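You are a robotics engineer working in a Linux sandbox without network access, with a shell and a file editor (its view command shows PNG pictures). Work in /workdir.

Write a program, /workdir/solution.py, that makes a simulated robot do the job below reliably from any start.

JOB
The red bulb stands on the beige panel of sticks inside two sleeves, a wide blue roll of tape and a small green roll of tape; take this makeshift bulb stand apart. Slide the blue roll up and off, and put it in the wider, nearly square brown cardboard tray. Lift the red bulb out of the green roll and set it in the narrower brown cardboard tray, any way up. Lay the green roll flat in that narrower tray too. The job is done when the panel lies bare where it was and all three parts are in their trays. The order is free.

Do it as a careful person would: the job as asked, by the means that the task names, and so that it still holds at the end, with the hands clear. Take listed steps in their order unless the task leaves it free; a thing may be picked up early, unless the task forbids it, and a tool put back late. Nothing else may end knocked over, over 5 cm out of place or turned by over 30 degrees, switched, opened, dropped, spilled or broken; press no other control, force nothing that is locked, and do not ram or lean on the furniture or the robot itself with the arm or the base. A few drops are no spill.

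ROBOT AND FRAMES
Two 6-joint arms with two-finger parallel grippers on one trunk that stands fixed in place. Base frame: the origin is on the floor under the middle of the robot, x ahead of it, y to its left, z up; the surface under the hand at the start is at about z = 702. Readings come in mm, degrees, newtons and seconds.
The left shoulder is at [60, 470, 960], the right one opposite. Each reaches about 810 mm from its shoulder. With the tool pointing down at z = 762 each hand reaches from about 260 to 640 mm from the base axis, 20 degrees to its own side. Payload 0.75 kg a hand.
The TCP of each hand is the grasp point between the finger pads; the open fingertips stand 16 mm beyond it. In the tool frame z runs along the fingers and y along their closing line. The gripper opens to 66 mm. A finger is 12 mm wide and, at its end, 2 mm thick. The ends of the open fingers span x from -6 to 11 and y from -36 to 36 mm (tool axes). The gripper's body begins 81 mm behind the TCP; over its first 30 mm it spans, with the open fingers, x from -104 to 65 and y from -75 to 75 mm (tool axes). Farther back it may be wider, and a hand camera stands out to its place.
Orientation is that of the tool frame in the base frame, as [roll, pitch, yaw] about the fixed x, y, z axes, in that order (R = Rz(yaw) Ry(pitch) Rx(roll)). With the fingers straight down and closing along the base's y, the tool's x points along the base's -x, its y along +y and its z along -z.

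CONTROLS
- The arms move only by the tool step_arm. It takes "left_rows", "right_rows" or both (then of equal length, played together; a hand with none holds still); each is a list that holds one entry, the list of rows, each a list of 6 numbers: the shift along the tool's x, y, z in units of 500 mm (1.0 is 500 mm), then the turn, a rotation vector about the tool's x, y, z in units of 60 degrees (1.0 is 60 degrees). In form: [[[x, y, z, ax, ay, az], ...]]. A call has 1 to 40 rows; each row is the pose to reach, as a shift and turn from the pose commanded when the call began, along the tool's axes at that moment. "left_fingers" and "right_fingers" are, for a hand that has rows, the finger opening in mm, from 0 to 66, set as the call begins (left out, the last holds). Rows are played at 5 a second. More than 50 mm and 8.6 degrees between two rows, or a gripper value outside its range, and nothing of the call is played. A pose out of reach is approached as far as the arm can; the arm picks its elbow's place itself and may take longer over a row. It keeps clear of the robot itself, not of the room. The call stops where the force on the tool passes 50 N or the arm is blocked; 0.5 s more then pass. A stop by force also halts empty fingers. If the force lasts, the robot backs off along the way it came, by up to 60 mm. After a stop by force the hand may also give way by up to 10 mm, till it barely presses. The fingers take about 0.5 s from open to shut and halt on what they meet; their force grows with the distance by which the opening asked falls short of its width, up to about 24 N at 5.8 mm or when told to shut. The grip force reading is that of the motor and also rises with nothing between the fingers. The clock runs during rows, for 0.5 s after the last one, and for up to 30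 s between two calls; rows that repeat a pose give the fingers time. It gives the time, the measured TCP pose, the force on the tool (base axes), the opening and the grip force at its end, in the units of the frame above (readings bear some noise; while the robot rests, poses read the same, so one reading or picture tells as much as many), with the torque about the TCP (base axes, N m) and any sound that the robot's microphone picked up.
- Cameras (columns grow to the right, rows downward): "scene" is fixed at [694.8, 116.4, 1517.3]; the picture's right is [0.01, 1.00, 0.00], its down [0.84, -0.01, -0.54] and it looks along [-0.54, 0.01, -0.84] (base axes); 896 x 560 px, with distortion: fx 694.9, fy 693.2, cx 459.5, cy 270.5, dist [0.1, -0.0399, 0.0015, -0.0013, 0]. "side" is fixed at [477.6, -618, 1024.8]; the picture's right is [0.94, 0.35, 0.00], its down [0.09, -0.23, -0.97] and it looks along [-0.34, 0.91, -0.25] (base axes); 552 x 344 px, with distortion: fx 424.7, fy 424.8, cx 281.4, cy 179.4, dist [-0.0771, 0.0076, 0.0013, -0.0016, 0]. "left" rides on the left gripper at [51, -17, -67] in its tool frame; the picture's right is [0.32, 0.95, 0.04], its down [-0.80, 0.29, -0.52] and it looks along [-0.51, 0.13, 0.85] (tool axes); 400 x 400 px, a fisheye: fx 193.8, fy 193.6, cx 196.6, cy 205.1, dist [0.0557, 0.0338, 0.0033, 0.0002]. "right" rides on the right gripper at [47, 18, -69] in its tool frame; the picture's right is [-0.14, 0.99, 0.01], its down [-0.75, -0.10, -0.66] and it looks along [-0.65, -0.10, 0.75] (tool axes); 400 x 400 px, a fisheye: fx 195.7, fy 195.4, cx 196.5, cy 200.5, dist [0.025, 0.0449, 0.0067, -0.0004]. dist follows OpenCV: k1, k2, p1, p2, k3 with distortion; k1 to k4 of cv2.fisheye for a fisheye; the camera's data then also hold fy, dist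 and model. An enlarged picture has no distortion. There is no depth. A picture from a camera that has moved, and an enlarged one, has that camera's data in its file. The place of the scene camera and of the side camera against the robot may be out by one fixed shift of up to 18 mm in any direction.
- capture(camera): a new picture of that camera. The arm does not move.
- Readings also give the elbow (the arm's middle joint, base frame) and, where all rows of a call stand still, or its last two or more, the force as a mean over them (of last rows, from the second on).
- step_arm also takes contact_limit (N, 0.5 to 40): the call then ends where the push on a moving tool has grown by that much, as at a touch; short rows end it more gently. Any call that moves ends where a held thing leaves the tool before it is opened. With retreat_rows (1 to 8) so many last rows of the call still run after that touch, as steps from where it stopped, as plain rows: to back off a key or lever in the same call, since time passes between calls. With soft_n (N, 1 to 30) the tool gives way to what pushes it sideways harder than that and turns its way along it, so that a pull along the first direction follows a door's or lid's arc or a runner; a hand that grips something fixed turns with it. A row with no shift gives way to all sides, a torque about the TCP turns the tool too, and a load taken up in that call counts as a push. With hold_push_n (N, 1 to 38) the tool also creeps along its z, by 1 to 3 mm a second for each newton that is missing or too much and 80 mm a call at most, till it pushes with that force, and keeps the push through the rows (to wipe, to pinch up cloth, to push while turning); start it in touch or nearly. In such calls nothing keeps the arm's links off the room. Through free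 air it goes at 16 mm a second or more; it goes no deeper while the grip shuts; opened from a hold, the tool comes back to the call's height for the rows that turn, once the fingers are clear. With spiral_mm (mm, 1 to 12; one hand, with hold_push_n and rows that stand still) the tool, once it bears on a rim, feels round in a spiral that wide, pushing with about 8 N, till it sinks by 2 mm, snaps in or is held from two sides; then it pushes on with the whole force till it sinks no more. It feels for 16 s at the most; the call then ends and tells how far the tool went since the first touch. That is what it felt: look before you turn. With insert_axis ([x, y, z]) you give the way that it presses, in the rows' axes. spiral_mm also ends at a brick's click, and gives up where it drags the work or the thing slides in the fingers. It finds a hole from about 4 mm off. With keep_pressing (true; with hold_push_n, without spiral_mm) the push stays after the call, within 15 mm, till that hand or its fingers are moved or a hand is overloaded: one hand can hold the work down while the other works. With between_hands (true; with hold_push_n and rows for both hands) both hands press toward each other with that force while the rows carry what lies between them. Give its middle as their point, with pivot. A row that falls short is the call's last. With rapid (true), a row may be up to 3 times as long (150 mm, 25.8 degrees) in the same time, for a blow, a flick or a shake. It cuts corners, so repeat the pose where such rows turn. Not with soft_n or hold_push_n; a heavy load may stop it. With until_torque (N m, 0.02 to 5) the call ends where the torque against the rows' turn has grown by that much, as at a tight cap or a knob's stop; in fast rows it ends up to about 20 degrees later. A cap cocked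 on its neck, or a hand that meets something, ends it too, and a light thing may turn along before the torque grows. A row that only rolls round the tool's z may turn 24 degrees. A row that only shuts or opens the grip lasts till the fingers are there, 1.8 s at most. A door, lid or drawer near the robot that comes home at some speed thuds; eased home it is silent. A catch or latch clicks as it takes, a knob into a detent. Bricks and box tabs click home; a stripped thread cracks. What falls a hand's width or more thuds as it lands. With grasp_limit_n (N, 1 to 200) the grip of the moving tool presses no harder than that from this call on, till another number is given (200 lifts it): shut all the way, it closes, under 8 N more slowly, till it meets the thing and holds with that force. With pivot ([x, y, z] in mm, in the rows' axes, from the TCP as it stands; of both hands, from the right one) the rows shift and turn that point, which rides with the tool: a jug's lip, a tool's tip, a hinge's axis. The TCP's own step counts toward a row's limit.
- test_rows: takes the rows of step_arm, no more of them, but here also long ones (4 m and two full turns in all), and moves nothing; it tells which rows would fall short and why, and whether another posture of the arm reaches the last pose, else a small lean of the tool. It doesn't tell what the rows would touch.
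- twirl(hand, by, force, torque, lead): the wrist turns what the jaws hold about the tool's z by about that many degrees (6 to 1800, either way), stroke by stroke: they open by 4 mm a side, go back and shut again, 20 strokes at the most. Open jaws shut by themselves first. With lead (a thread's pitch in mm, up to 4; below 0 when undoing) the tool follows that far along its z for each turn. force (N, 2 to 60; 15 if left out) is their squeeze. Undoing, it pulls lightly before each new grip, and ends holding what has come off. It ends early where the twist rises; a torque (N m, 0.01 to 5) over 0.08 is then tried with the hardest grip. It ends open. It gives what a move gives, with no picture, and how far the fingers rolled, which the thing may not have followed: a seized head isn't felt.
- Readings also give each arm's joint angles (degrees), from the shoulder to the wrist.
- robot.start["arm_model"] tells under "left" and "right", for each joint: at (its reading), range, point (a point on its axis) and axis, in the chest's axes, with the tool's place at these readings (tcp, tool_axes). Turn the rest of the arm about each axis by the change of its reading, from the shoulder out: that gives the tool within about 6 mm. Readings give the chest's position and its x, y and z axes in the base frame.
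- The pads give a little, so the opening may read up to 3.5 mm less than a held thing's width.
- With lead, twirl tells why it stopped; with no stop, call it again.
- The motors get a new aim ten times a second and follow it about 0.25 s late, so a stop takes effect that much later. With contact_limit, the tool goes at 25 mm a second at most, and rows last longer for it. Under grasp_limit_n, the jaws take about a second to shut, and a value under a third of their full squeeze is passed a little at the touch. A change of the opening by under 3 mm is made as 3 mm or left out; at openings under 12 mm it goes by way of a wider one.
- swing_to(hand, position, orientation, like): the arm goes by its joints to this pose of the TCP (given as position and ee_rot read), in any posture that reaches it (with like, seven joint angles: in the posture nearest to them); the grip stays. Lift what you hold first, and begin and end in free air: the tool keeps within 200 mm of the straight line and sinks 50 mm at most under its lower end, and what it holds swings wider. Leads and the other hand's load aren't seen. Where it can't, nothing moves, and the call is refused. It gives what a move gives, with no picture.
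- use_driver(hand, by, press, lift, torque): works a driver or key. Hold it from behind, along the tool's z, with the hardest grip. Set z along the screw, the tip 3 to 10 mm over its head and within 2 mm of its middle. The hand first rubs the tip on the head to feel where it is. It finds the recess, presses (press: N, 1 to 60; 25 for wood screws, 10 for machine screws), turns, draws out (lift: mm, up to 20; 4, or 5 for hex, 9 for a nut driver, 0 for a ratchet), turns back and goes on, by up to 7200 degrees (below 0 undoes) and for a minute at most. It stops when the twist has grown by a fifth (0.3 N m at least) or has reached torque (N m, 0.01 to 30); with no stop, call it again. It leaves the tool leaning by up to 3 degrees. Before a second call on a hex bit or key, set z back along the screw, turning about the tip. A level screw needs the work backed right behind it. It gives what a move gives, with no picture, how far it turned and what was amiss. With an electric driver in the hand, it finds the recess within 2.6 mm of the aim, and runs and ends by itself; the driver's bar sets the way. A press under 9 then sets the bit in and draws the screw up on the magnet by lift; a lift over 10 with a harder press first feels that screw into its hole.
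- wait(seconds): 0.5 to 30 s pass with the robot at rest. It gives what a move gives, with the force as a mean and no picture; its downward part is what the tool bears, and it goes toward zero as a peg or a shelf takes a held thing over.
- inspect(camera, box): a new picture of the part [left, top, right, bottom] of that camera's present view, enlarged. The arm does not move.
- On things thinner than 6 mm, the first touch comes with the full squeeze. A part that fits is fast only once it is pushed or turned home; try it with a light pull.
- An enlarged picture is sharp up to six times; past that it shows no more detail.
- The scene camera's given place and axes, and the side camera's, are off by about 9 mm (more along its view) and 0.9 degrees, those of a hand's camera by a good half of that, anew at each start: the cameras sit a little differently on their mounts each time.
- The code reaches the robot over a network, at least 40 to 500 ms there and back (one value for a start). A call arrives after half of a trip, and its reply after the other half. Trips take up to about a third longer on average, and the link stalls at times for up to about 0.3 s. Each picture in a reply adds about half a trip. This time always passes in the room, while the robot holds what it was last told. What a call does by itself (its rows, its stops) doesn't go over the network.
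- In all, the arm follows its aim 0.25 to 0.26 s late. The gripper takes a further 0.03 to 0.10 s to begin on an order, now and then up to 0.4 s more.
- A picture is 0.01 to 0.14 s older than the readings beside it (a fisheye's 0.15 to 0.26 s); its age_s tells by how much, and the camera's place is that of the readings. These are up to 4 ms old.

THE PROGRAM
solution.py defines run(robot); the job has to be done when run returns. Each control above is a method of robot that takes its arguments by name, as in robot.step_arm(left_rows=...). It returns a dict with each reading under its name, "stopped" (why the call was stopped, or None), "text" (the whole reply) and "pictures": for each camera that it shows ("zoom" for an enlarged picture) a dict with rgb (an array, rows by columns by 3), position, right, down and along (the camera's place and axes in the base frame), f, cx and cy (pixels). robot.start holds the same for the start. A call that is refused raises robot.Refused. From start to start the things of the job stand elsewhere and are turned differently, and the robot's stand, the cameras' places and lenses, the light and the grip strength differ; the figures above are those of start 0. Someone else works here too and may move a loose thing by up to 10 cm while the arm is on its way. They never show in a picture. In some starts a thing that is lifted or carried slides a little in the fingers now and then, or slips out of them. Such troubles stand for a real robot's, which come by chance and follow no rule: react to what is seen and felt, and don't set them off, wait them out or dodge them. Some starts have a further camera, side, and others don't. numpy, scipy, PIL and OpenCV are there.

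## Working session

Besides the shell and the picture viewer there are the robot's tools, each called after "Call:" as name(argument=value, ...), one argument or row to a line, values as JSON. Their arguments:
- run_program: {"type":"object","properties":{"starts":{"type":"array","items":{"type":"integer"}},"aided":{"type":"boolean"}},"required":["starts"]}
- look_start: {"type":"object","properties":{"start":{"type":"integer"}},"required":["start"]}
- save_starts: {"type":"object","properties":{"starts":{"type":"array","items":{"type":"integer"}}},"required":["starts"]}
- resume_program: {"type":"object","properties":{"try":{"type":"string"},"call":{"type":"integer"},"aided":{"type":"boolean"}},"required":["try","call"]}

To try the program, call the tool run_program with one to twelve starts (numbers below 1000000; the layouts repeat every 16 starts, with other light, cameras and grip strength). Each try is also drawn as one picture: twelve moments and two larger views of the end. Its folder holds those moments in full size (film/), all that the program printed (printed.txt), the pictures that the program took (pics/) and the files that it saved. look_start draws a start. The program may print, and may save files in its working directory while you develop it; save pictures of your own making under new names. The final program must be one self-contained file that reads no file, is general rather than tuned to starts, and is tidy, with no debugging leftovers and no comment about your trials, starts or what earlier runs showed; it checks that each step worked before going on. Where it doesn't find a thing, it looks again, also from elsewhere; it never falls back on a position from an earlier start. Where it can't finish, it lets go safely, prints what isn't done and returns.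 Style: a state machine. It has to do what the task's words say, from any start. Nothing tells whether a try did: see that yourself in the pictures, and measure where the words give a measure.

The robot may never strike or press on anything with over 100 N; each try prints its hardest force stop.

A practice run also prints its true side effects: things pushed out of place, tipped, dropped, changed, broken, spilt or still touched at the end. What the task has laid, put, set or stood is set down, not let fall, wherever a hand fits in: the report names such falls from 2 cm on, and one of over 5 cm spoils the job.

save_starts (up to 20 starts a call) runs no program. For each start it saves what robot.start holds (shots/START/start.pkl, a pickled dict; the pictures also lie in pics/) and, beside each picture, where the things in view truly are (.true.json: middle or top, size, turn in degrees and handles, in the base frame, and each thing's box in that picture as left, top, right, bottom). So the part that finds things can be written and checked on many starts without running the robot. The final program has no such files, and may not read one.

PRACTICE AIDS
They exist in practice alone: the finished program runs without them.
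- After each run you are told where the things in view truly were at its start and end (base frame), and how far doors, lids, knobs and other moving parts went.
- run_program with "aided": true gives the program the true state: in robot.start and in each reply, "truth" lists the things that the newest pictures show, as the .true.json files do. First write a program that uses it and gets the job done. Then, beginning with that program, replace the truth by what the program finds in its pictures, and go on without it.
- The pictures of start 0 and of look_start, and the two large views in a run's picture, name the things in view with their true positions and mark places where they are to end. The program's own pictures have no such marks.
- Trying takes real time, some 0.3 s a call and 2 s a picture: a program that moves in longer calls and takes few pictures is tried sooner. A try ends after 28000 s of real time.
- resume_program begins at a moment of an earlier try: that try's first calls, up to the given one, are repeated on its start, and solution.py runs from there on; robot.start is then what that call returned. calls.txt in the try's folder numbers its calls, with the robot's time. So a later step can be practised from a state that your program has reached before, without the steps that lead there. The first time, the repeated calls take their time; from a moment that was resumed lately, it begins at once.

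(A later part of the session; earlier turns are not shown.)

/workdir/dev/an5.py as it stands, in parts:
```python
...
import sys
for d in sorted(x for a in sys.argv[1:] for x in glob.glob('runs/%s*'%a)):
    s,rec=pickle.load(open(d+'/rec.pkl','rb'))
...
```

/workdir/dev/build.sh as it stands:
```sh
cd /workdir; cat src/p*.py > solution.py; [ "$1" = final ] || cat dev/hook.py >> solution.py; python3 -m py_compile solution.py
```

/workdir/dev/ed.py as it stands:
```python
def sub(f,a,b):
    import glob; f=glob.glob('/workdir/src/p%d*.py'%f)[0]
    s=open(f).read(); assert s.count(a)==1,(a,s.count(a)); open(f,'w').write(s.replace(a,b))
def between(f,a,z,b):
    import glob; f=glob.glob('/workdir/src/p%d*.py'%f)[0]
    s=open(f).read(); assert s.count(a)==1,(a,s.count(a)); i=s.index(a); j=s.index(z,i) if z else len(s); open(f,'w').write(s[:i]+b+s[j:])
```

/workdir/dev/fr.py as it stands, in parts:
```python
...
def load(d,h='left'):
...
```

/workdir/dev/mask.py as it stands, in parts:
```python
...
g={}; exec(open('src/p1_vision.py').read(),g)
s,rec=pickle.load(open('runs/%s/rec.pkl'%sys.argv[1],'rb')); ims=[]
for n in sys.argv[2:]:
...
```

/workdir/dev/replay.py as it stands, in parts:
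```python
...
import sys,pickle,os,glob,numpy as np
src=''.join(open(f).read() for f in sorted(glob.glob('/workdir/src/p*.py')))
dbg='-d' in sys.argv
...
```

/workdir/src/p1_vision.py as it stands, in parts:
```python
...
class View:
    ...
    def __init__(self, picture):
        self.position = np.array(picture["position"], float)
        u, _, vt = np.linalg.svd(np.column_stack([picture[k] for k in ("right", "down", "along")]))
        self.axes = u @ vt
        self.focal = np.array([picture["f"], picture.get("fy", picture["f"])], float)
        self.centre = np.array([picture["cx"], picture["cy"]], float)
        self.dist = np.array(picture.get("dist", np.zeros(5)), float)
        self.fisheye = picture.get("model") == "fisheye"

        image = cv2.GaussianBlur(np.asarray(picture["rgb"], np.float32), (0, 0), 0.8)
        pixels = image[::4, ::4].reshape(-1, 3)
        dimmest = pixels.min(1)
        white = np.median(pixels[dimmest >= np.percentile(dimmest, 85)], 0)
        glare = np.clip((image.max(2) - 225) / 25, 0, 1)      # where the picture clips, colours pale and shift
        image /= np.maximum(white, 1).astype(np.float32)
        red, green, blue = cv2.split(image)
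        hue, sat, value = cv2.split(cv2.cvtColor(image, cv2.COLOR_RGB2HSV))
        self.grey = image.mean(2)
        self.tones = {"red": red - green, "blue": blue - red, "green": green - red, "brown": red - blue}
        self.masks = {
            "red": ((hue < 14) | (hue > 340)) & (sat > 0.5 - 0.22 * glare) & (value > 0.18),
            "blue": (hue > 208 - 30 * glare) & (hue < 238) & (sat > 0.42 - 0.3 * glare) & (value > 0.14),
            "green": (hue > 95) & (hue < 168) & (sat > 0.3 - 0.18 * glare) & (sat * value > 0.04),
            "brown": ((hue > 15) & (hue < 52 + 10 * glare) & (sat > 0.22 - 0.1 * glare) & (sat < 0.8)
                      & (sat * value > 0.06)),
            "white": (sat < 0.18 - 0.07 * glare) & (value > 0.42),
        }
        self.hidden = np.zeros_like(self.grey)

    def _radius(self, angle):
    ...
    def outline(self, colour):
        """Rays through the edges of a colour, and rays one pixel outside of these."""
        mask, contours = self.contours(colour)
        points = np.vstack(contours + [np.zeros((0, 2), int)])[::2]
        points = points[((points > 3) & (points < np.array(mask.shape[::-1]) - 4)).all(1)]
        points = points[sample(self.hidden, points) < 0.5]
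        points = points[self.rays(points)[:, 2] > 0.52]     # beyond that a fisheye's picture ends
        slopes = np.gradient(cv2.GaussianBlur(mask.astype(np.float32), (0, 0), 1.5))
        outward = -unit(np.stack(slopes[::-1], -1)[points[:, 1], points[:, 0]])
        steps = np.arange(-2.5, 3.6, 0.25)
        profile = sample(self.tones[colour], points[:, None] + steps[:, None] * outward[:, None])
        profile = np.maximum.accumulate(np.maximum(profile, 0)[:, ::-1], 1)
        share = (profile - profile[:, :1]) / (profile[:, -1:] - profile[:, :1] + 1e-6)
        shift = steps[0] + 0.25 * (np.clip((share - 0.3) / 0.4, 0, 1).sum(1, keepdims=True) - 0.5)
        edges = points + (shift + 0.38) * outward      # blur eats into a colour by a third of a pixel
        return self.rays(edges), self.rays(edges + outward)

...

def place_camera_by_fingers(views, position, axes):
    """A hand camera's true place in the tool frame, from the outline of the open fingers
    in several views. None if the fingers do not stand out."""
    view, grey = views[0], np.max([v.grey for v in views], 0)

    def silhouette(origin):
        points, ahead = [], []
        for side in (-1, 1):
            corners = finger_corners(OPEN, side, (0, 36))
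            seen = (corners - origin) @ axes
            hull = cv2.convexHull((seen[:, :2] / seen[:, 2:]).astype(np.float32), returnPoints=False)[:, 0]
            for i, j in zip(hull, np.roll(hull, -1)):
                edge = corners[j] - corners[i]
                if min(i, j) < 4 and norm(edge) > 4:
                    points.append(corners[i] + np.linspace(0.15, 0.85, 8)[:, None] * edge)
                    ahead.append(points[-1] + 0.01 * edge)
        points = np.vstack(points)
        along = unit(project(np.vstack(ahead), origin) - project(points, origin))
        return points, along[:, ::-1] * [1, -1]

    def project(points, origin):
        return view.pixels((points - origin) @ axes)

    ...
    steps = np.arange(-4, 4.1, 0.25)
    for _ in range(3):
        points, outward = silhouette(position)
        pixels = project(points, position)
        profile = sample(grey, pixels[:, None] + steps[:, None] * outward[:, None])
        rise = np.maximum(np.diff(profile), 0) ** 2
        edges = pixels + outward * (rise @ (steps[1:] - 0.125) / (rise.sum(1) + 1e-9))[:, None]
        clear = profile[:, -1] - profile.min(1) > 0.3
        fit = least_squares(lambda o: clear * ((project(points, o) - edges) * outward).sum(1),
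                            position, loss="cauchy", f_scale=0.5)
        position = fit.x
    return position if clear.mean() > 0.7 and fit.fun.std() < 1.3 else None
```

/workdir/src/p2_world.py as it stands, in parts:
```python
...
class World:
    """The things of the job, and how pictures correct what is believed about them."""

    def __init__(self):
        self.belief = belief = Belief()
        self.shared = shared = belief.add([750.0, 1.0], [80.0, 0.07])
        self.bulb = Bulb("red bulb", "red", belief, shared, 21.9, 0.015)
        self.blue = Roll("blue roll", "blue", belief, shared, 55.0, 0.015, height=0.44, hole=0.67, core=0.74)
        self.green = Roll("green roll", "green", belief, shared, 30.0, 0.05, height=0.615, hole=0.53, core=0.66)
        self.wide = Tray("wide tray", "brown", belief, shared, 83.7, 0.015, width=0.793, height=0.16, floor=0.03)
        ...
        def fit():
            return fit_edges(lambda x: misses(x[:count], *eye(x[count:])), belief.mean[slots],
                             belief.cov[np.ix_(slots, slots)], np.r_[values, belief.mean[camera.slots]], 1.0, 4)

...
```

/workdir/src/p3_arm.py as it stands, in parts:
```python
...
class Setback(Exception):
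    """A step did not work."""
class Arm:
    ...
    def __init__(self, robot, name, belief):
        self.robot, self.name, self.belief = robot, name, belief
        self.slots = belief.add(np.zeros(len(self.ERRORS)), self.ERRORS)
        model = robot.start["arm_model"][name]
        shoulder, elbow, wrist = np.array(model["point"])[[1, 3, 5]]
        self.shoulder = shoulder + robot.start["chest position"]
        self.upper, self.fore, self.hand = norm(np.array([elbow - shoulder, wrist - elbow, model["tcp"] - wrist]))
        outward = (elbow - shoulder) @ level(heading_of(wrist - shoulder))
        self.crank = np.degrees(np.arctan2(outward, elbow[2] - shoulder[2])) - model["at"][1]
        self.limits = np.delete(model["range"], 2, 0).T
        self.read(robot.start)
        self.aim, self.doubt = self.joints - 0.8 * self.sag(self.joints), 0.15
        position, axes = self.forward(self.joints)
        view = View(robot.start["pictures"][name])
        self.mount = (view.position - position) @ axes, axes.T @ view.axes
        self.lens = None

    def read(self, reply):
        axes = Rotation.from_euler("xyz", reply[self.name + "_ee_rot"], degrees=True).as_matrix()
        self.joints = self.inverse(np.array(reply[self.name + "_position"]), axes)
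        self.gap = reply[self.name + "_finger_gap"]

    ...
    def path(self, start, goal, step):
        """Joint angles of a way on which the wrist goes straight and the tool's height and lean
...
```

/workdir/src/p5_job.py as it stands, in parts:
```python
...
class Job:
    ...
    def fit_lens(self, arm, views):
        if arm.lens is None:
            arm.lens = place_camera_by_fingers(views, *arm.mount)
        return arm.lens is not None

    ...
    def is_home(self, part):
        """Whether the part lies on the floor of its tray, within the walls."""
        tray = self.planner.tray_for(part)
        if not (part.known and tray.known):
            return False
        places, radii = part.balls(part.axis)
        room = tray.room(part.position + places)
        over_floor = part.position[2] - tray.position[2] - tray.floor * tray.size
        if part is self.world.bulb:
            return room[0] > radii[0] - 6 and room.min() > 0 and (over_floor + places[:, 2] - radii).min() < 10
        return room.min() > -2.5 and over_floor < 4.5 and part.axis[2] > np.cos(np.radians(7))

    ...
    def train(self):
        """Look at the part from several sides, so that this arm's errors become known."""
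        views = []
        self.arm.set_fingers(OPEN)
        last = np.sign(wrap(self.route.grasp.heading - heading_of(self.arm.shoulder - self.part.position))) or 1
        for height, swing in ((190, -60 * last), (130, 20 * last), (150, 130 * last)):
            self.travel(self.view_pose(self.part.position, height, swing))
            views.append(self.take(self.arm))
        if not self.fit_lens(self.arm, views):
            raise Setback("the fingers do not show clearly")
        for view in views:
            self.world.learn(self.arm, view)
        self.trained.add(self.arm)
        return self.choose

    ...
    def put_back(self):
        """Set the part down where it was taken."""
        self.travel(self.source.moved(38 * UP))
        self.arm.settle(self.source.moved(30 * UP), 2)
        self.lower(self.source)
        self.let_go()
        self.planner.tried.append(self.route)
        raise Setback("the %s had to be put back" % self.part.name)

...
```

View /workdir/pics/p.png

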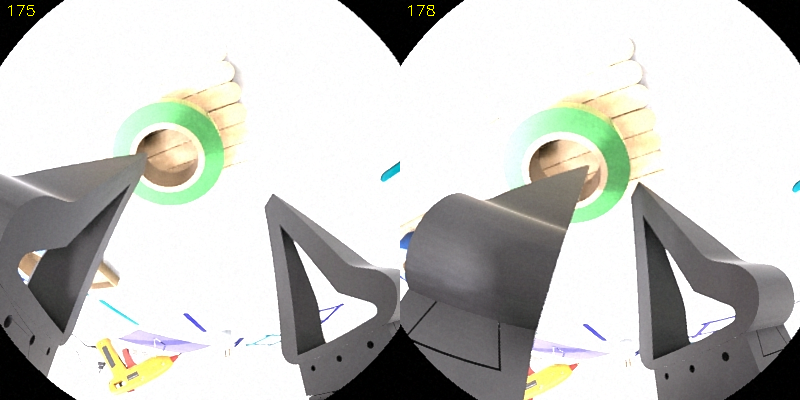

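```bash
cd /workdir && grep -A7 'see 80' runs/019_start43/log.txt | cut -c1-150; cat > dev/lens.py <<'EOF'
import sys,pickle,glob,numpy as np,cv2
np.set_printoptions(precision=1,suppress=True)
src=''.join(open(f).read() for f in sorted(glob.glob('/workdir/src/p*.py')))
g={}; exec(src,g)
s2=src.replace('''lambda o: clear * ((project(points, o) - edges) * outward).sum(1),
                            position,''','''lambda o: clear * (((project(points, o[:3]) - edges) * outward).sum(1) - o[3]),
                            np.r_[position, 0],''').replace("position = fit.x","position = fit.x[:3]").replace("    return position if clear","    return fit.x,round(fit.fun.std(),2),round(clear.mean(),2)\n    return position if clear")
h={}; exec(s2,h)
for d in sorted(x for a in sys.argv[1:] for x in glob.glob('runs/%s*'%a)):
    s,rec=pickle.load(open(d+'/rec.pkl','rb'))
    class R: start=s
    for name in ('left','right'):
        v=[g['View'](r['pictures'][name]) for k,kw,r in [x for x in rec if x[0]=='capture' and x[1]['camera']==name][:3]]
        if len(v)<3: continue
        a=g['Arm'](R,name,g['Belief']()); l=g['place_camera_by_fingers'](v,*a.mount); x,sd,c=h['place_camera_by_fingers'](v,*a.mount)
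        print(d[5:],name,'lens-mount',l-a.mount[0],'biasfit-lens',x[:3]-l,'bias %.2f'%x[3],sd,c)
EOF
python3 dev/lens.py 019 018_start4 017_start2 015_start1
```

```text
  see 80 left bl 0.6 e[-4.6  2.7  0.1] t0/0
    go 81 h 43.0 err [-0.1 -0.5 -1.3] F [-8.3, 7.2, 6.6] gap 26.5
    go 82 h 34.8 err [-0.4 -0.4 -0.3] F [-5.2, 5.1, 6.4] gap 26.5
    go 83 h 27.8 err [ 0.5 -0.3  0.3] F [-9.0, 8.4, 10.5] gap 26.5
    fingers [0 6] 14.4 8.2
    fingers [  0 200] 13.7 32.0
# lift call 85 cpu 13
    go 86 h 39.8 err [ 0.8 -0.6  0.5] F [9.9, -10.2, -12.1] gap 13.7
015_start16 left lens-mount [ 1.2 -2.9 -7.9] biasfit-lens [ 0.  -0.  -0.1] bias 0.03 0.17 1.0
015_start16 right lens-mount [ 8.6  0.7 -2.3] biasfit-lens [ 0.2  0.1 -0.7] bias 0.32 0.36 1.0
015_start17 left lens-mount [ 2.7  1.3 -3.3] biasfit-lens [ 0.1 -0.  -0.3] bias 0.13 0.26 1.0
015_start17 right lens-mount [-3.1 -5.2  7.1] biasfit-lens [ 0.   0.  -0.2] bias 0.13 0.28 1.0
015_start18 left lens-mount [3.  9.1 3.7] biasfit-lens [ 0.   0.  -0.1] bias 0.04 0.16 1.0
015_start19 left lens-mount [ 3.9  0.9 -5.1] biasfit-lens [-0.  0.  0.] bias -0.02 0.19 1.0
015_start19 right lens-mount [ 3.2 -0.6 -2.3] biasfit-lens [ 0.   0.  -0.3] bias 0.18 0.08 1.0
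017_start24 left lens-mount [-0.2  6.2  9. ] biasfit-lens [-0.  0.  0.] bias -0.01 0.17 1.0
017_start24 right lens-mount [ 2.5 -2.2  1.7] biasfit-lens [-0.  -0.   0.1] bias -0.05 0.24 1.0
017_start25 left lens-mount [ 0.9  4.  -5.7] biasfit-lens [ 0.  -0.  -0.1] bias 0.06 0.27 1.0
017_start26 left lens-mount [ 0.5 -0.9 -4. ] biasfit-lens [-0.1  0.1  0.6] bias -0.28 0.39 1.0
017_start27 left lens-mount [-3.9  5.4  6. ] biasfit-lens [ 0.  -0.  -0.1] bias 0.08 0.62 1.0
017_start27 right lens-mount [ 6.3  2.5 -8.9] biasfit-lens [-0.1 -0.   0.4] bias -0.16 0.32 0.79
017_start28 left lens-mount [ 5.8 -1.1 -0.6] biasfit-lens [ 0.  -0.  -0.1] bias 0.05 0.26 1.0
017_start28 right lens-mount [ 9.1  0.8 -8.9] biasfit-lens [ 0.1  0.  -0.3] bias 0.12 0.22 0.9
017_start29 left lens-mount [-1.1 -1.3 -3.2] biasfit-lens [-0.   0.   0.1] bias -0.05 0.29 0.98
017_start29 right lens-mount [ 5.4 -4.3 -1.9] biasfit-lens [ 0.3  0.  -0.3] bias 0.24 0.53 1.0
018_start43 left lens-mount [-3.  -2.6  4.8] biasfit-lens [ 0.7 -0.5 -4.3] bias 1.60 0.25 0.75
018_start43 right lens-mount [ 0.4  0.4 -6.8] biasfit-lens [-0.  -0.   0.1] bias -0.06 0.21 0.77
018_start44 left lens-mount [-7.1  6.1 11.4] biasfit-lens [ 0.1 -0.  -0.3] bias 0.19 0.43 1.0
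018_start44 right lens-mount [-13.4   3.1   8. ] biasfit-lens [-0.1 -0.   0.3] bias -0.19 0.41 0.98
018_start45 left lens-mount [ 7.6  0.1 -6.3] biasfit-lens [ 0.1 -0.  -0.4] bias 0.17 0.09 0.83
018_start45 right lens-mount [1.7 4.8 0.5] biasfit-lens [-0.1 -0.1  0.4] bias -0.15 0.46 1.0
019_start43 left lens-mount [-3.  -2.6  4.8] biasfit-lens [ 0.7 -0.5 -4.2] bias 1.57 0.24 0.75
019_start43 right lens-mount [ 0.5  0.4 -6.7] biasfit-lens [ 0.   0.  -0.1] bias 0.05 0.26 0.92
019_start60 left lens-mount [-0.8 -1.8  0.8] biasfit-lens [-0.   0.   0.1] bias -0.04 0.11 1.0
019_start60 right lens-mount [ 4.2 -2.3 -0.4] biasfit-lens [ 0.   0.  -0.1] bias 0.03 0.12 0.96
```

```bash
cd /workdir && cat > /tmp/e.py <<'EOF'
import sys; sys.path.insert(0,'dev')
from ed import *
sub(1,'''    in several views. None if the fingers do not stand out."""''','''    in several views (None if they do not stand out), and the pixels by which glare eats into them."""''')
between(1,'''        fit = least_squares(lambda o: clear''',None,'''        fit = least_squares(lambda x: clear * (((project(points, x[:3]) - edges) * outward).sum(1) - x[3]),
                            np.r_[position, 0], loss="cauchy", f_scale=0.5)
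        position = fit.x[:3]
    return position if clear.mean() > 0.6 and fit.fun.std() < 1.3 else None, max(0.0, fit.x[3] - 0.3)
''')
sub(1,"        self.hidden = np.zeros_like(self.grey)\n","        self.hidden, self.bloom = np.zeros_like(self.grey), 0.0\n")
sub(1,"(shift + 0.38) * outward      #","(shift + 0.38 + self.bloom) * outward     #")
sub(3,"        self.lens = None\n","        self.lens, self.bloom = None, 0.0\n")
sub(3,"        for side in (-1, 1):\n            view.hide","        view.bloom = self.bloom\n        for side in (-1, 1):\n            view.hide")
sub(5,"arm.lens = place_camera","arm.lens, arm.bloom = place_camera")
sub(5,'''            raise Setback("the fingers do not show''','''            self.planner.tried.append(self.route)
            raise Setback("the fingers do not show''')
sub(5,"over_floor < 4.5","over_floor < 9")
EOF
python3 /tmp/e.py; tail -8 src/p1_vision.py; for b in 1 0.5 0; do echo; cp src/p3_arm.py /tmp/p3; sed -i "s/view.bloom = self.bloom/view.bloom = $b*self.bloom/" src/p3_arm.py; python3 dev/replay.py 019_start43 103 | grep 'left\|held' | grep -v route | cut -c1-150 | sed -n '1,3p;7,30p'; cp /tmp/p3 src/p3_arm.py; done
```

```text
        profile = sample(grey, pixels[:, None] + steps[:, None] * outward[:, None])
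        rise = np.maximum(np.diff(profile), 0) ** 2
        edges = pixels + outward * (rise @ (steps[1:] - 0.125) / (rise.sum(1) + 1e-9))[:, None]
        clear = profile[:, -1] - profile.min(1) > 0.3
        fit = least_squares(lambda x: clear * (((project(points, x[:3]) - edges) * outward).sum(1) - x[3]),
                            np.r_[position, 0], loss="cauchy", f_scale=0.5)
        position = fit.x[:3]
    return position if clear.mean() > 0.6 and fit.fun.std() < 1.3 else None, max(0.0, fit.x[3] - 0.3)

  see 10 left bl 1.0 e[-14.2   2.3 -20.4] t0/0 re 1.0 e[-13.3   2.  -18. ] t0/0 gr 0.4 e[-14.8   1.5 -20.8] t0/0
  see 10 left bl 1.0 e[-11.6  -0.2 -21.3] t0/0 re 1.0 e[-12.    0.  -19.9] t0/0 gr 0.6 e[-12.2   0.3 -21.1] t0/0
  see 10 left bl 1.0 e[-10.1  -2.7 -18.9] t0/0 re 0.9 e[-10.7  -2.8 -18.1] t0/0 gr 0.6 e[-10.1  -1.8 -18.3] t0/0 na 0.6 e[ -7.7 -10.2 -18.7] t1/0
  see 61 left bl 1.0 e[-6.6  1.6 -2.8] t0/0 re 0.8 e[-4.1  4.1 -1.4] t78/77 gr 1.0 e[-6.7  1.2 -2.8] t0/0
  see 61 left bl 1.0 e[-6.3  1.4 -0.7] t0/0 gr 1.0 e[-6.4  1.2 -0.6] t0/0 wi 0.7 e[-5.4  3.6 -1.6] t0/1
  see 61 left bl 1.0 e[-6.5  1.3 -0.6] t0/0 gr 1.0 e[-6.1  1.2 -0.5] t0/0
  see 64 left bl 0.8 e[-5.8  1.5 -0.3] t0/0 gr 0.6 e[-5.4  1.  -0.3] t0/0
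  see 69 left bl 0.9 e[-5.2  1.3  0.1] t0/0 gr 0.9 e[-4.9  1.2 -0. ] t0/0
  see 80 left bl 0.7 e[-4.3  1.7  0.4] t0/0 gr 0.9 e[-4.8  0.9  0.2] t0/0
  see 85 left bl 0.7 e[-4.3  1.5  0.6] t1/0 gr 0.6 e[-4.8  0.6  0.3] t0/0
  see 91 left bl 0.6 e[-4.7  1.1  0.8] t1/0
  see 99 left gr 0.6 e[-4.5  0.7  0.3] t1/0
  held 0.6 e[-5.   1.4  1.5] t1/0 grip [  4.9 -43.3  19.4] -> [  3.7 -40.8  19. ] tilt 1
  see 101 left 
  held 0.8 e[-4.2  1.1  3. ] t0/0 grip [  3.7 -40.8  19. ] -> [  3.5 -40.9  18.9] tilt 0
  see 104 left wi 0.5 e[-3.7  3.4  0.4] t0/1
  held 0.5 e[-2.3  2.6  6. ] t1/0 grip [  3.5 -40.9  18.9] -> [  3.8 -40.8  19.2] tilt 1
  see 112 left bl 0.6 e[-2.7  2.3  4.9] t2/1 wi 0.7 e[-0.1  1.2  0.7] t1/1
  see 114 left bl 0.9 e[-2.2  1.9  4.7] t1/1 wi 0.8 e[-0.7  1.9  0.8] t1/1

  see 10 left bl 1.0 e[-7.3 -2.2 -8.9] t0/0 re 1.0 e[-6.7 -2.1 -7.5] t0/0 gr 0.4 e[-7.4 -2.4 -9.1] t0/0
  see 10 left bl 1.0 e[-7.2  1.1 -8.5] t0/0 re 1.0 e[-7.4  1.6 -7.5] t0/0 gr 0.5 e[-7.3  1.4 -8.3] t0/0
  see 10 left bl 1.0 e[-6.4 -1.7 -5.7] t0/0 re 0.9 e[-6.8 -1.5 -5.2] t0/0 gr 0.6 e[-6.  -0.7 -5.2] t0/0 na 0.6 e[-4.5 -3.7 -5.5] t0/0
  see 61 left bl 1.0 e[-4.8  2.1 -0.5] t0/0 re 0.8 e[-2.2  4.9  1.1] t78/77 gr 1.0 e[-4.7  1.8 -0.6] t0/0
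  see 61 left bl 1.0 e[-4.3  2.   0.6] t0/0 gr 1.0 e[-4.2  1.9  0.5] t0/0
  see 61 left bl 1.0 e[-4.6  2.   0.6] t0/0 gr 1.0 e[-4.4  1.9  0.5] t0/0
  see 64 left bl 0.8 e[-3.6  2.1  1.2] t0/0 gr 0.6 e[-3.3  1.9  1.1] t0/0
  see 69 left bl 0.9 e[-3.7  2.4  1.3] t0/0 gr 0.9 e[-3.5  2.3  1.1] t0/0
  see 80 left bl 0.7 e[-3.2  3.   1.6] t0/0 gr 0.9 e[-3.6  2.1  1.2] t0/0
  see 85 left bl 0.7 e[-3.3  2.9  1.7] t0/0 gr 0.7 e[-3.6  2.   1.2] t0/0
  see 91 left bl 0.6 e[-3.8  2.6  1.7] t0/0
  see 99 left gr 0.6 e[-3.2  2.2  1. ] t0/0
  held 0.6 e[-4.2  3.   2.4] t1/0 grip [  5.1 -43.2  19.5] -> [  3.8 -40.9  18.9] tilt 1
  see 101 left 
  held 0.8 e[-2.3  3.8  4. ] t0/0 grip [  3.8 -40.9  18.9] -> [  3.6 -41.   18.9] tilt 0
  see 104 left wi 0.5 e[-2.8  4.3  1.7] t0/1
  held 0.5 e[-1.   3.9  7.9] t1/0 grip [  3.6 -41.   18.9] -> [  3.8 -40.8  19.2] tilt 1
  see 112 left bl 0.6 e[-1.6  3.9  6.7] t0/1 wi 0.7 e[1.  2.8 1.9] t1/1
  see 114 left bl 0.8 e[-1.2  3.5  6.6] t0/1 wi 0.8 e[0.5 3.4 2. ] t1/1

  see 10 left bl 1.0 e[-6.7 -2.2 -9.2] t0/0 re 1.0 e[-6.2 -2.2 -7.8] t0/0 gr 0.4 e[-6.7 -2.4 -9.4] t0/0
  see 10 left bl 1.0 e[-7.4  2.9 -8.2] t0/0 re 1.0 e[-7.5  3.2 -6.9] t0/0 gr 0.6 e[-7.3  2.9 -8.1] t0/0
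  see 10 left bl 1.0 e[-4.4  1.7 -4.5] t0/0 re 0.9 e[-4.7  1.8 -3.7] t0/0 gr 0.6 e[-4.1  1.9 -4.2] t0/0
  see 61 left bl 0.9 e[-4.2  2.8 -1.3] t0/0 re 0.8 e[-1.4  5.9  0.5] t78/77 gr 1.0 e[-4.   2.6 -1.3] t0/0
  see 61 left bl 1.0 e[-3.9  2.8  0.4] t0/0 gr 1.0 e[-3.8  2.6  0.3] t0/0
  see 61 left bl 1.0 e[-4.   2.7  0.3] t0/0 gr 1.0 e[-3.7  2.6  0.2] t0/0
  see 64 left bl 0.8 e[-3.3  2.9  1. ] t0/0 gr 0.6 e[-3.   2.6  0.8] t0/0
  see 69 left bl 0.9 e[-3.2  3.   1.1] t0/0 gr 0.9 e[-3.   2.9  0.8] t0/0
  see 80 left bl 0.7 e[-2.8  3.6  1.3] t0/0 gr 0.8 e[-3.1  2.6  0.9] t0/0
  see 85 left bl 0.7 e[-2.9  3.6  1.4] t0/0 gr 0.7 e[-3.2  2.5  0.9] t0/0
  see 91 left bl 0.6 e[-3.6  3.3  1.3] t0/0
  see 99 left gr 0.6 e[-2.8  2.8  0.7] t0/0
  held 0.6 e[-3.9  3.5  2.1] t1/0 grip [  4.9 -43.2  19.8] -> [  3.6 -40.9  19.1] tilt 1
  see 101 left 
  held 0.8 e[-1.5  4.7  3.4] t0/0 grip [  3.6 -40.9  19.1] -> [  3.5 -41.1  19.1] tilt 0
  see 104 left wi 0.5 e[-2.3  4.7  2.2] t0/1
  held 0.5 e[-0.7  4.3  8.7] t1/0 grip [  3.5 -41.1  19.1] -> [  3.7 -40.9  19.3] tilt 1
  see 112 left bl 0.6 e[-1.   4.5  7.5] t1/1 wi 0.7 e[1.6 3.5 2.3] t1/1
  see 114 left bl 0.8 e[-0.7  4.2  7.7] t1/1 wi 0.8 e[1.3 4.1 2.4] t1/1
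```

```bash
cd /workdir && sh dev/build.sh && wc -l src/*.py solution.py && cat src/p1_vision.py
```

```text
   246 src/p1_vision.py
   421 src/p2_world.py
   183 src/p3_arm.py
   294 src/p4_plan.py
   435 src/p5_job.py
  1631 solution.py
  3210 total
"""Take the makeshift bulb stand apart and put its three parts into their trays.

A Kalman filter holds the places of the things together with the errors of the
arms and cameras; every picture refines it through the things' coloured outlines.
A state machine (class Job) moves one part after the other: bulb, blue roll, green
roll. Where no single arm reaches both a part and its tray, the part is set down on
a free piece of the table for the other arm. Units are mm and degrees.
"""
from collections import namedtuple

import cv2
import numpy as np
from scipy.linalg import block_diag
from scipy.ndimage import map_coordinates
from scipy.optimize import least_squares
from scipy.spatial import ConvexHull
from scipy.spatial.transform import Rotation

UP = np.array([0.0, 0.0, 1.0])
OPEN = 66.0                               # widest opening of the fingers
TIP = np.array([4.0, 0.0, 16.0])          # middle between the fingertips, tool frame
WELL_SEEN = 0.55                          # the share of an outline that leaves no doubt about a thing
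WORK_ZONE = np.array([[150.0, -600.0, 600.0], [850.0, 600.0, 980.0]])


# ------------------------------------------------------------------ geometry

def norm(v):
    return np.linalg.norm(v, axis=-1)


def unit(v):
    return v / (norm(v)[..., None] + 1e-12)


def wrap(angle):
    return (angle + 180.0) % 360.0 - 180.0


def turn(vector):
    return Rotation.from_rotvec(vector, degrees=True).as_matrix()


def tilts_towards(axis):
    """The level turn that takes the upright to this axis."""
    return unit(np.cross(UP, axis))[:2] * np.degrees(np.arccos(np.clip(axis[2], -1, 1)))


def level(heading):
    """Level unit vector(s) of the given heading(s)."""
    h = np.radians(heading)
    return np.stack([np.cos(h), np.sin(h), np.zeros_like(h)], -1)


def heading_of(v):
    return np.degrees(np.arctan2(v[..., 1], v[..., 0]))


def attitude(heading, lean):
    """Tool axes. The hand camera is on the side of `heading`, the fingers close level,
    and they point towards `heading` by the angle `lean` from straight down."""
    heading, lean = np.broadcast_arrays(heading, np.radians(lean))
    ahead, c, s = level(heading), np.cos(lean)[..., None], np.sin(lean)[..., None]
    return np.stack([c * ahead + s * UP, level(heading - 90.0), s * ahead - c * UP], -1)


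def grid(*axes):
    """All combinations of the given values, one to a row."""
    return np.stack(np.meshgrid(*axes, indexing="ij"), -1).reshape(-1, len(axes)).astype(float)


def finger_corners(gap, side, heights):
    """Corners of a finger's cross-sections at these heights over its tip, tool frame."""
    return np.array([[x, side * (gap / 2 + y), TIP[2] - h] for h in heights
                     for x in (-0.85 - 0.35 * h, 8.8 + 0.2 * h)
                     for y in (0.1 + 0.09 * h, 2.4 + 0.42 * h)])


def prism_distance(outline, height):
    """Signed distance to a prism, from the distances to its outline and over its top."""
    outside = np.hypot(np.maximum(outline, 0), np.maximum(height, 0))
    return outside + np.minimum(np.maximum(outline, height), 0)


def cut(origin, rays, z):
    """Where rays meet a level plane."""
    return origin[:2] + rays[:, :2] * ((z - origin[2]) / np.minimum(rays[:, 2:], -1e-3))


# -------------------------------------------------------------------- vision

def sample(image, pixels):
    return map_coordinates(image, [pixels[..., 1], pixels[..., 0]], order=1)


class View:
    """One picture: its lens, its colour masks and their outlines."""

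    def __init__(self, picture):
        self.position = np.array(picture["position"], float)
        u, _, vt = np.linalg.svd(np.column_stack([picture[k] for k in ("right", "down", "along")]))
        self.axes = u @ vt
        self.focal = np.array([picture["f"], picture.get("fy", picture["f"])], float)
        self.centre = np.array([picture["cx"], picture["cy"]], float)
        self.dist = np.array(picture.get("dist", np.zeros(5)), float)
        self.fisheye = picture.get("model") == "fisheye"

        image = cv2.GaussianBlur(np.asarray(picture["rgb"], np.float32), (0, 0), 0.8)
        pixels = image[::4, ::4].reshape(-1, 3)
        dimmest = pixels.min(1)
        white = np.median(pixels[dimmest >= np.percentile(dimmest, 85)], 0)
        glare = np.clip((image.max(2) - 225) / 25, 0, 1)      # where the picture clips, colours pale and shift
        image /= np.maximum(white, 1).astype(np.float32)
        red, green, blue = cv2.split(image)
        hue, sat, value = cv2.split(cv2.cvtColor(image, cv2.COLOR_RGB2HSV))
        self.grey = image.mean(2)
        self.tones = {"red": red - green, "blue": blue - red, "green": green - red, "brown": red - blue}
        self.masks = {
            "red": ((hue < 14) | (hue > 340)) & (sat > 0.5 - 0.22 * glare) & (value > 0.18),
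            "blue": (hue > 208 - 30 * glare) & (hue < 238) & (sat > 0.42 - 0.3 * glare) & (value > 0.14),
            "green": (hue > 95) & (hue < 168) & (sat > 0.3 - 0.18 * glare) & (sat * value > 0.04),
            "brown": ((hue > 15) & (hue < 52 + 10 * glare) & (sat > 0.22 - 0.1 * glare) & (sat < 0.8)
                      & (sat * value > 0.06)),
            "white": (sat < 0.18 - 0.07 * glare) & (value > 0.42),
        }
        self.hidden, self.bloom = np.zeros_like(self.grey), 0.0

    def _radius(self, angle):
        """Distance from the picture's centre, in focal lengths, of a ray at this angle."""
        if self.fisheye:
            return angle * np.polyval(np.r_[self.dist[::-1], 1], angle ** 2)
        r = np.tan(angle)
        return r * np.polyval(np.r_[self.dist[[4, 1, 0]], 1], r ** 2)

    def _skew(self, xy):
        """Tangential part of the distortion."""
        if self.fisheye:
            return 0.0
        p = self.dist[[3, 2]]
        return 2 * xy * (xy @ p)[..., None] + (xy ** 2).sum(-1, keepdims=True) * p

    @property
    def _widest(self):
        return 1.5 if self.fisheye else 0.87

    def rays(self, pixels):
        """Unit rays in the camera's frame."""
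        xy = (pixels - self.centre) / self.focal
        xy = xy - self._skew(xy)
        angles = np.linspace(0, self._widest, 400)
        angle = np.interp(norm(xy), self._radius(angles), angles)[..., None]
        return np.concatenate([unit(xy) * np.sin(angle), np.cos(angle)], -1)

    def pixels(self, points):
        """Pixels of points given in the camera's frame."""
        angle = np.minimum(np.arctan2(norm(points[..., :2]), points[..., 2]), self._widest)
        xy = unit(points[..., :2]) * self._radius(angle)[..., None]
        return (xy + self._skew(xy)) * self.focal + self.centre

    def hide(self, corners):
        """Disregard what lies behind a convex body, given in the camera's frame."""
        hull = cv2.convexHull(np.round(self.pixels(corners)).astype(np.int32))
        for thickness in (cv2.FILLED, 6):
            cv2.drawContours(self.hidden, [hull], 0, 1.0, thickness)

    def contours(self, colour, mode=cv2.RETR_LIST):
        mask = cv2.morphologyEx(self.masks[colour].astype(np.uint8), cv2.MORPH_OPEN, np.ones((3, 3)))
        found = cv2.findContours(mask, mode, cv2.CHAIN_APPROX_NONE)[0]
        return mask, [c[:, 0] for c in found if cv2.contourArea(c) > 30]

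    def outline(self, colour):
        """Rays through the edges of a colour, and rays one pixel outside of these."""
        mask, contours = self.contours(colour)
        points = np.vstack(contours + [np.zeros((0, 2), int)])[::2]
        points = points[((points > 3) & (points < np.array(mask.shape[::-1]) - 4)).all(1)]
        points = points[sample(self.hidden, points) < 0.5]
        points = points[self.rays(points)[:, 2] > 0.52]     # beyond that a fisheye's picture ends
        slopes = np.gradient(cv2.GaussianBlur(mask.astype(np.float32), (0, 0), 1.5))
        outward = -unit(np.stack(slopes[::-1], -1)[points[:, 1], points[:, 0]])
        steps = np.arange(-2.5, 3.6, 0.25)
        profile = sample(self.tones[colour], points[:, None] + steps[:, None] * outward[:, None])
        profile = np.maximum.accumulate(np.maximum(profile, 0)[:, ::-1], 1)
        share = (profile - profile[:, :1]) / (profile[:, -1:] - profile[:, :1] + 1e-6)
        shift = steps[0] + 0.25 * (np.clip((share - 0.3) / 0.4, 0, 1).sum(1, keepdims=True) - 0.5)
        edges = points + (shift + 0.38 + self.bloom) * outward     # blur eats into a colour by a third of a pixel
        return self.rays(edges), self.rays(edges + outward)

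    def evidence(self, colour):
        """+1 where the colour shows, -1 where something that would lie under it shows."""
        below = self.masks["white"] | (self.masks["brown"] & (colour != "brown"))
        return (self.masks[colour].astype(np.float32) - below) * (1 - self.hidden)

    def red_spots_on_blue(self):
        """Round red spots with blue around them: (ray, sine of the apparent radius)."""
        spots = []
        for contour in self.contours("red", cv2.RETR_EXTERNAL)[1]:
            (u, v), r = cv2.minEnclosingCircle(contour)
            area = cv2.contourArea(contour)
            around = self.masks["blue"][max(0, int(v - 4 * r)):int(v + 4 * r),
                                        max(0, int(u - 4 * r)):int(u + 4 * r)]
            if area > 0.55 * np.pi * r * r and around.sum() > 0.7 * area:
                ray = self.rays(np.array([u, v]))
                spots.append((ray, np.percentile(norm(np.cross(self.rays(contour), ray)), 75)))
        return spots


def place_camera_by_fingers(views, position, axes):
    """A hand camera's true place in the tool frame, from the outline of the open fingers
    in several views (None if they do not stand out), and the pixels by which glare eats into them."""
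    view, grey = views[0], np.max([v.grey for v in views], 0)

    def silhouette(origin):
        points, ahead = [], []
        for side in (-1, 1):
            corners = finger_corners(OPEN, side, (0, 36))
            seen = (corners - origin) @ axes
            hull = cv2.convexHull((seen[:, :2] / seen[:, 2:]).astype(np.float32), returnPoints=False)[:, 0]
            for i, j in zip(hull, np.roll(hull, -1)):
                edge = corners[j] - corners[i]
                if min(i, j) < 4 and norm(edge) > 4:
                    points.append(corners[i] + np.linspace(0.15, 0.85, 8)[:, None] * edge)
                    ahead.append(points[-1] + 0.01 * edge)
        points = np.vstack(points)
        along = unit(project(np.vstack(ahead), origin) - project(points, origin))
        return points, along[:, ::-1] * [1, -1]

    def project(points, origin):
        return view.pixels((points - origin) @ axes)

    points, outward = silhouette(position)
    places = position + grid(*[np.arange(-19.5, 20, 1.5)] * 3)
    pixels, clipped = project(points, places[:, None]), np.clip(grey, 0.2, 0.6)
    contrast = sample(clipped, pixels + 2.5 * outward) - sample(clipped, pixels - 2.5 * outward)
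    position = places[contrast.mean(1).argmax()]
    steps = np.arange(-4, 4.1, 0.25)
    for _ in range(3):
        points, outward = silhouette(position)
        pixels = project(points, position)
        profile = sample(grey, pixels[:, None] + steps[:, None] * outward[:, None])
        rise = np.maximum(np.diff(profile), 0) ** 2
        edges = pixels + outward * (rise @ (steps[1:] - 0.125) / (rise.sum(1) + 1e-9))[:, None]
        clear = profile[:, -1] - profile.min(1) > 0.3
        fit = least_squares(lambda x: clear * (((project(points, x[:3]) - edges) * outward).sum(1) - x[3]),
                            np.r_[position, 0], loss="cauchy", f_scale=0.5)
        position = fit.x[:3]
    return position if clear.mean() > 0.6 and fit.fun.std() < 1.3 else None, max(0.0, fit.x[3] - 0.3)
```

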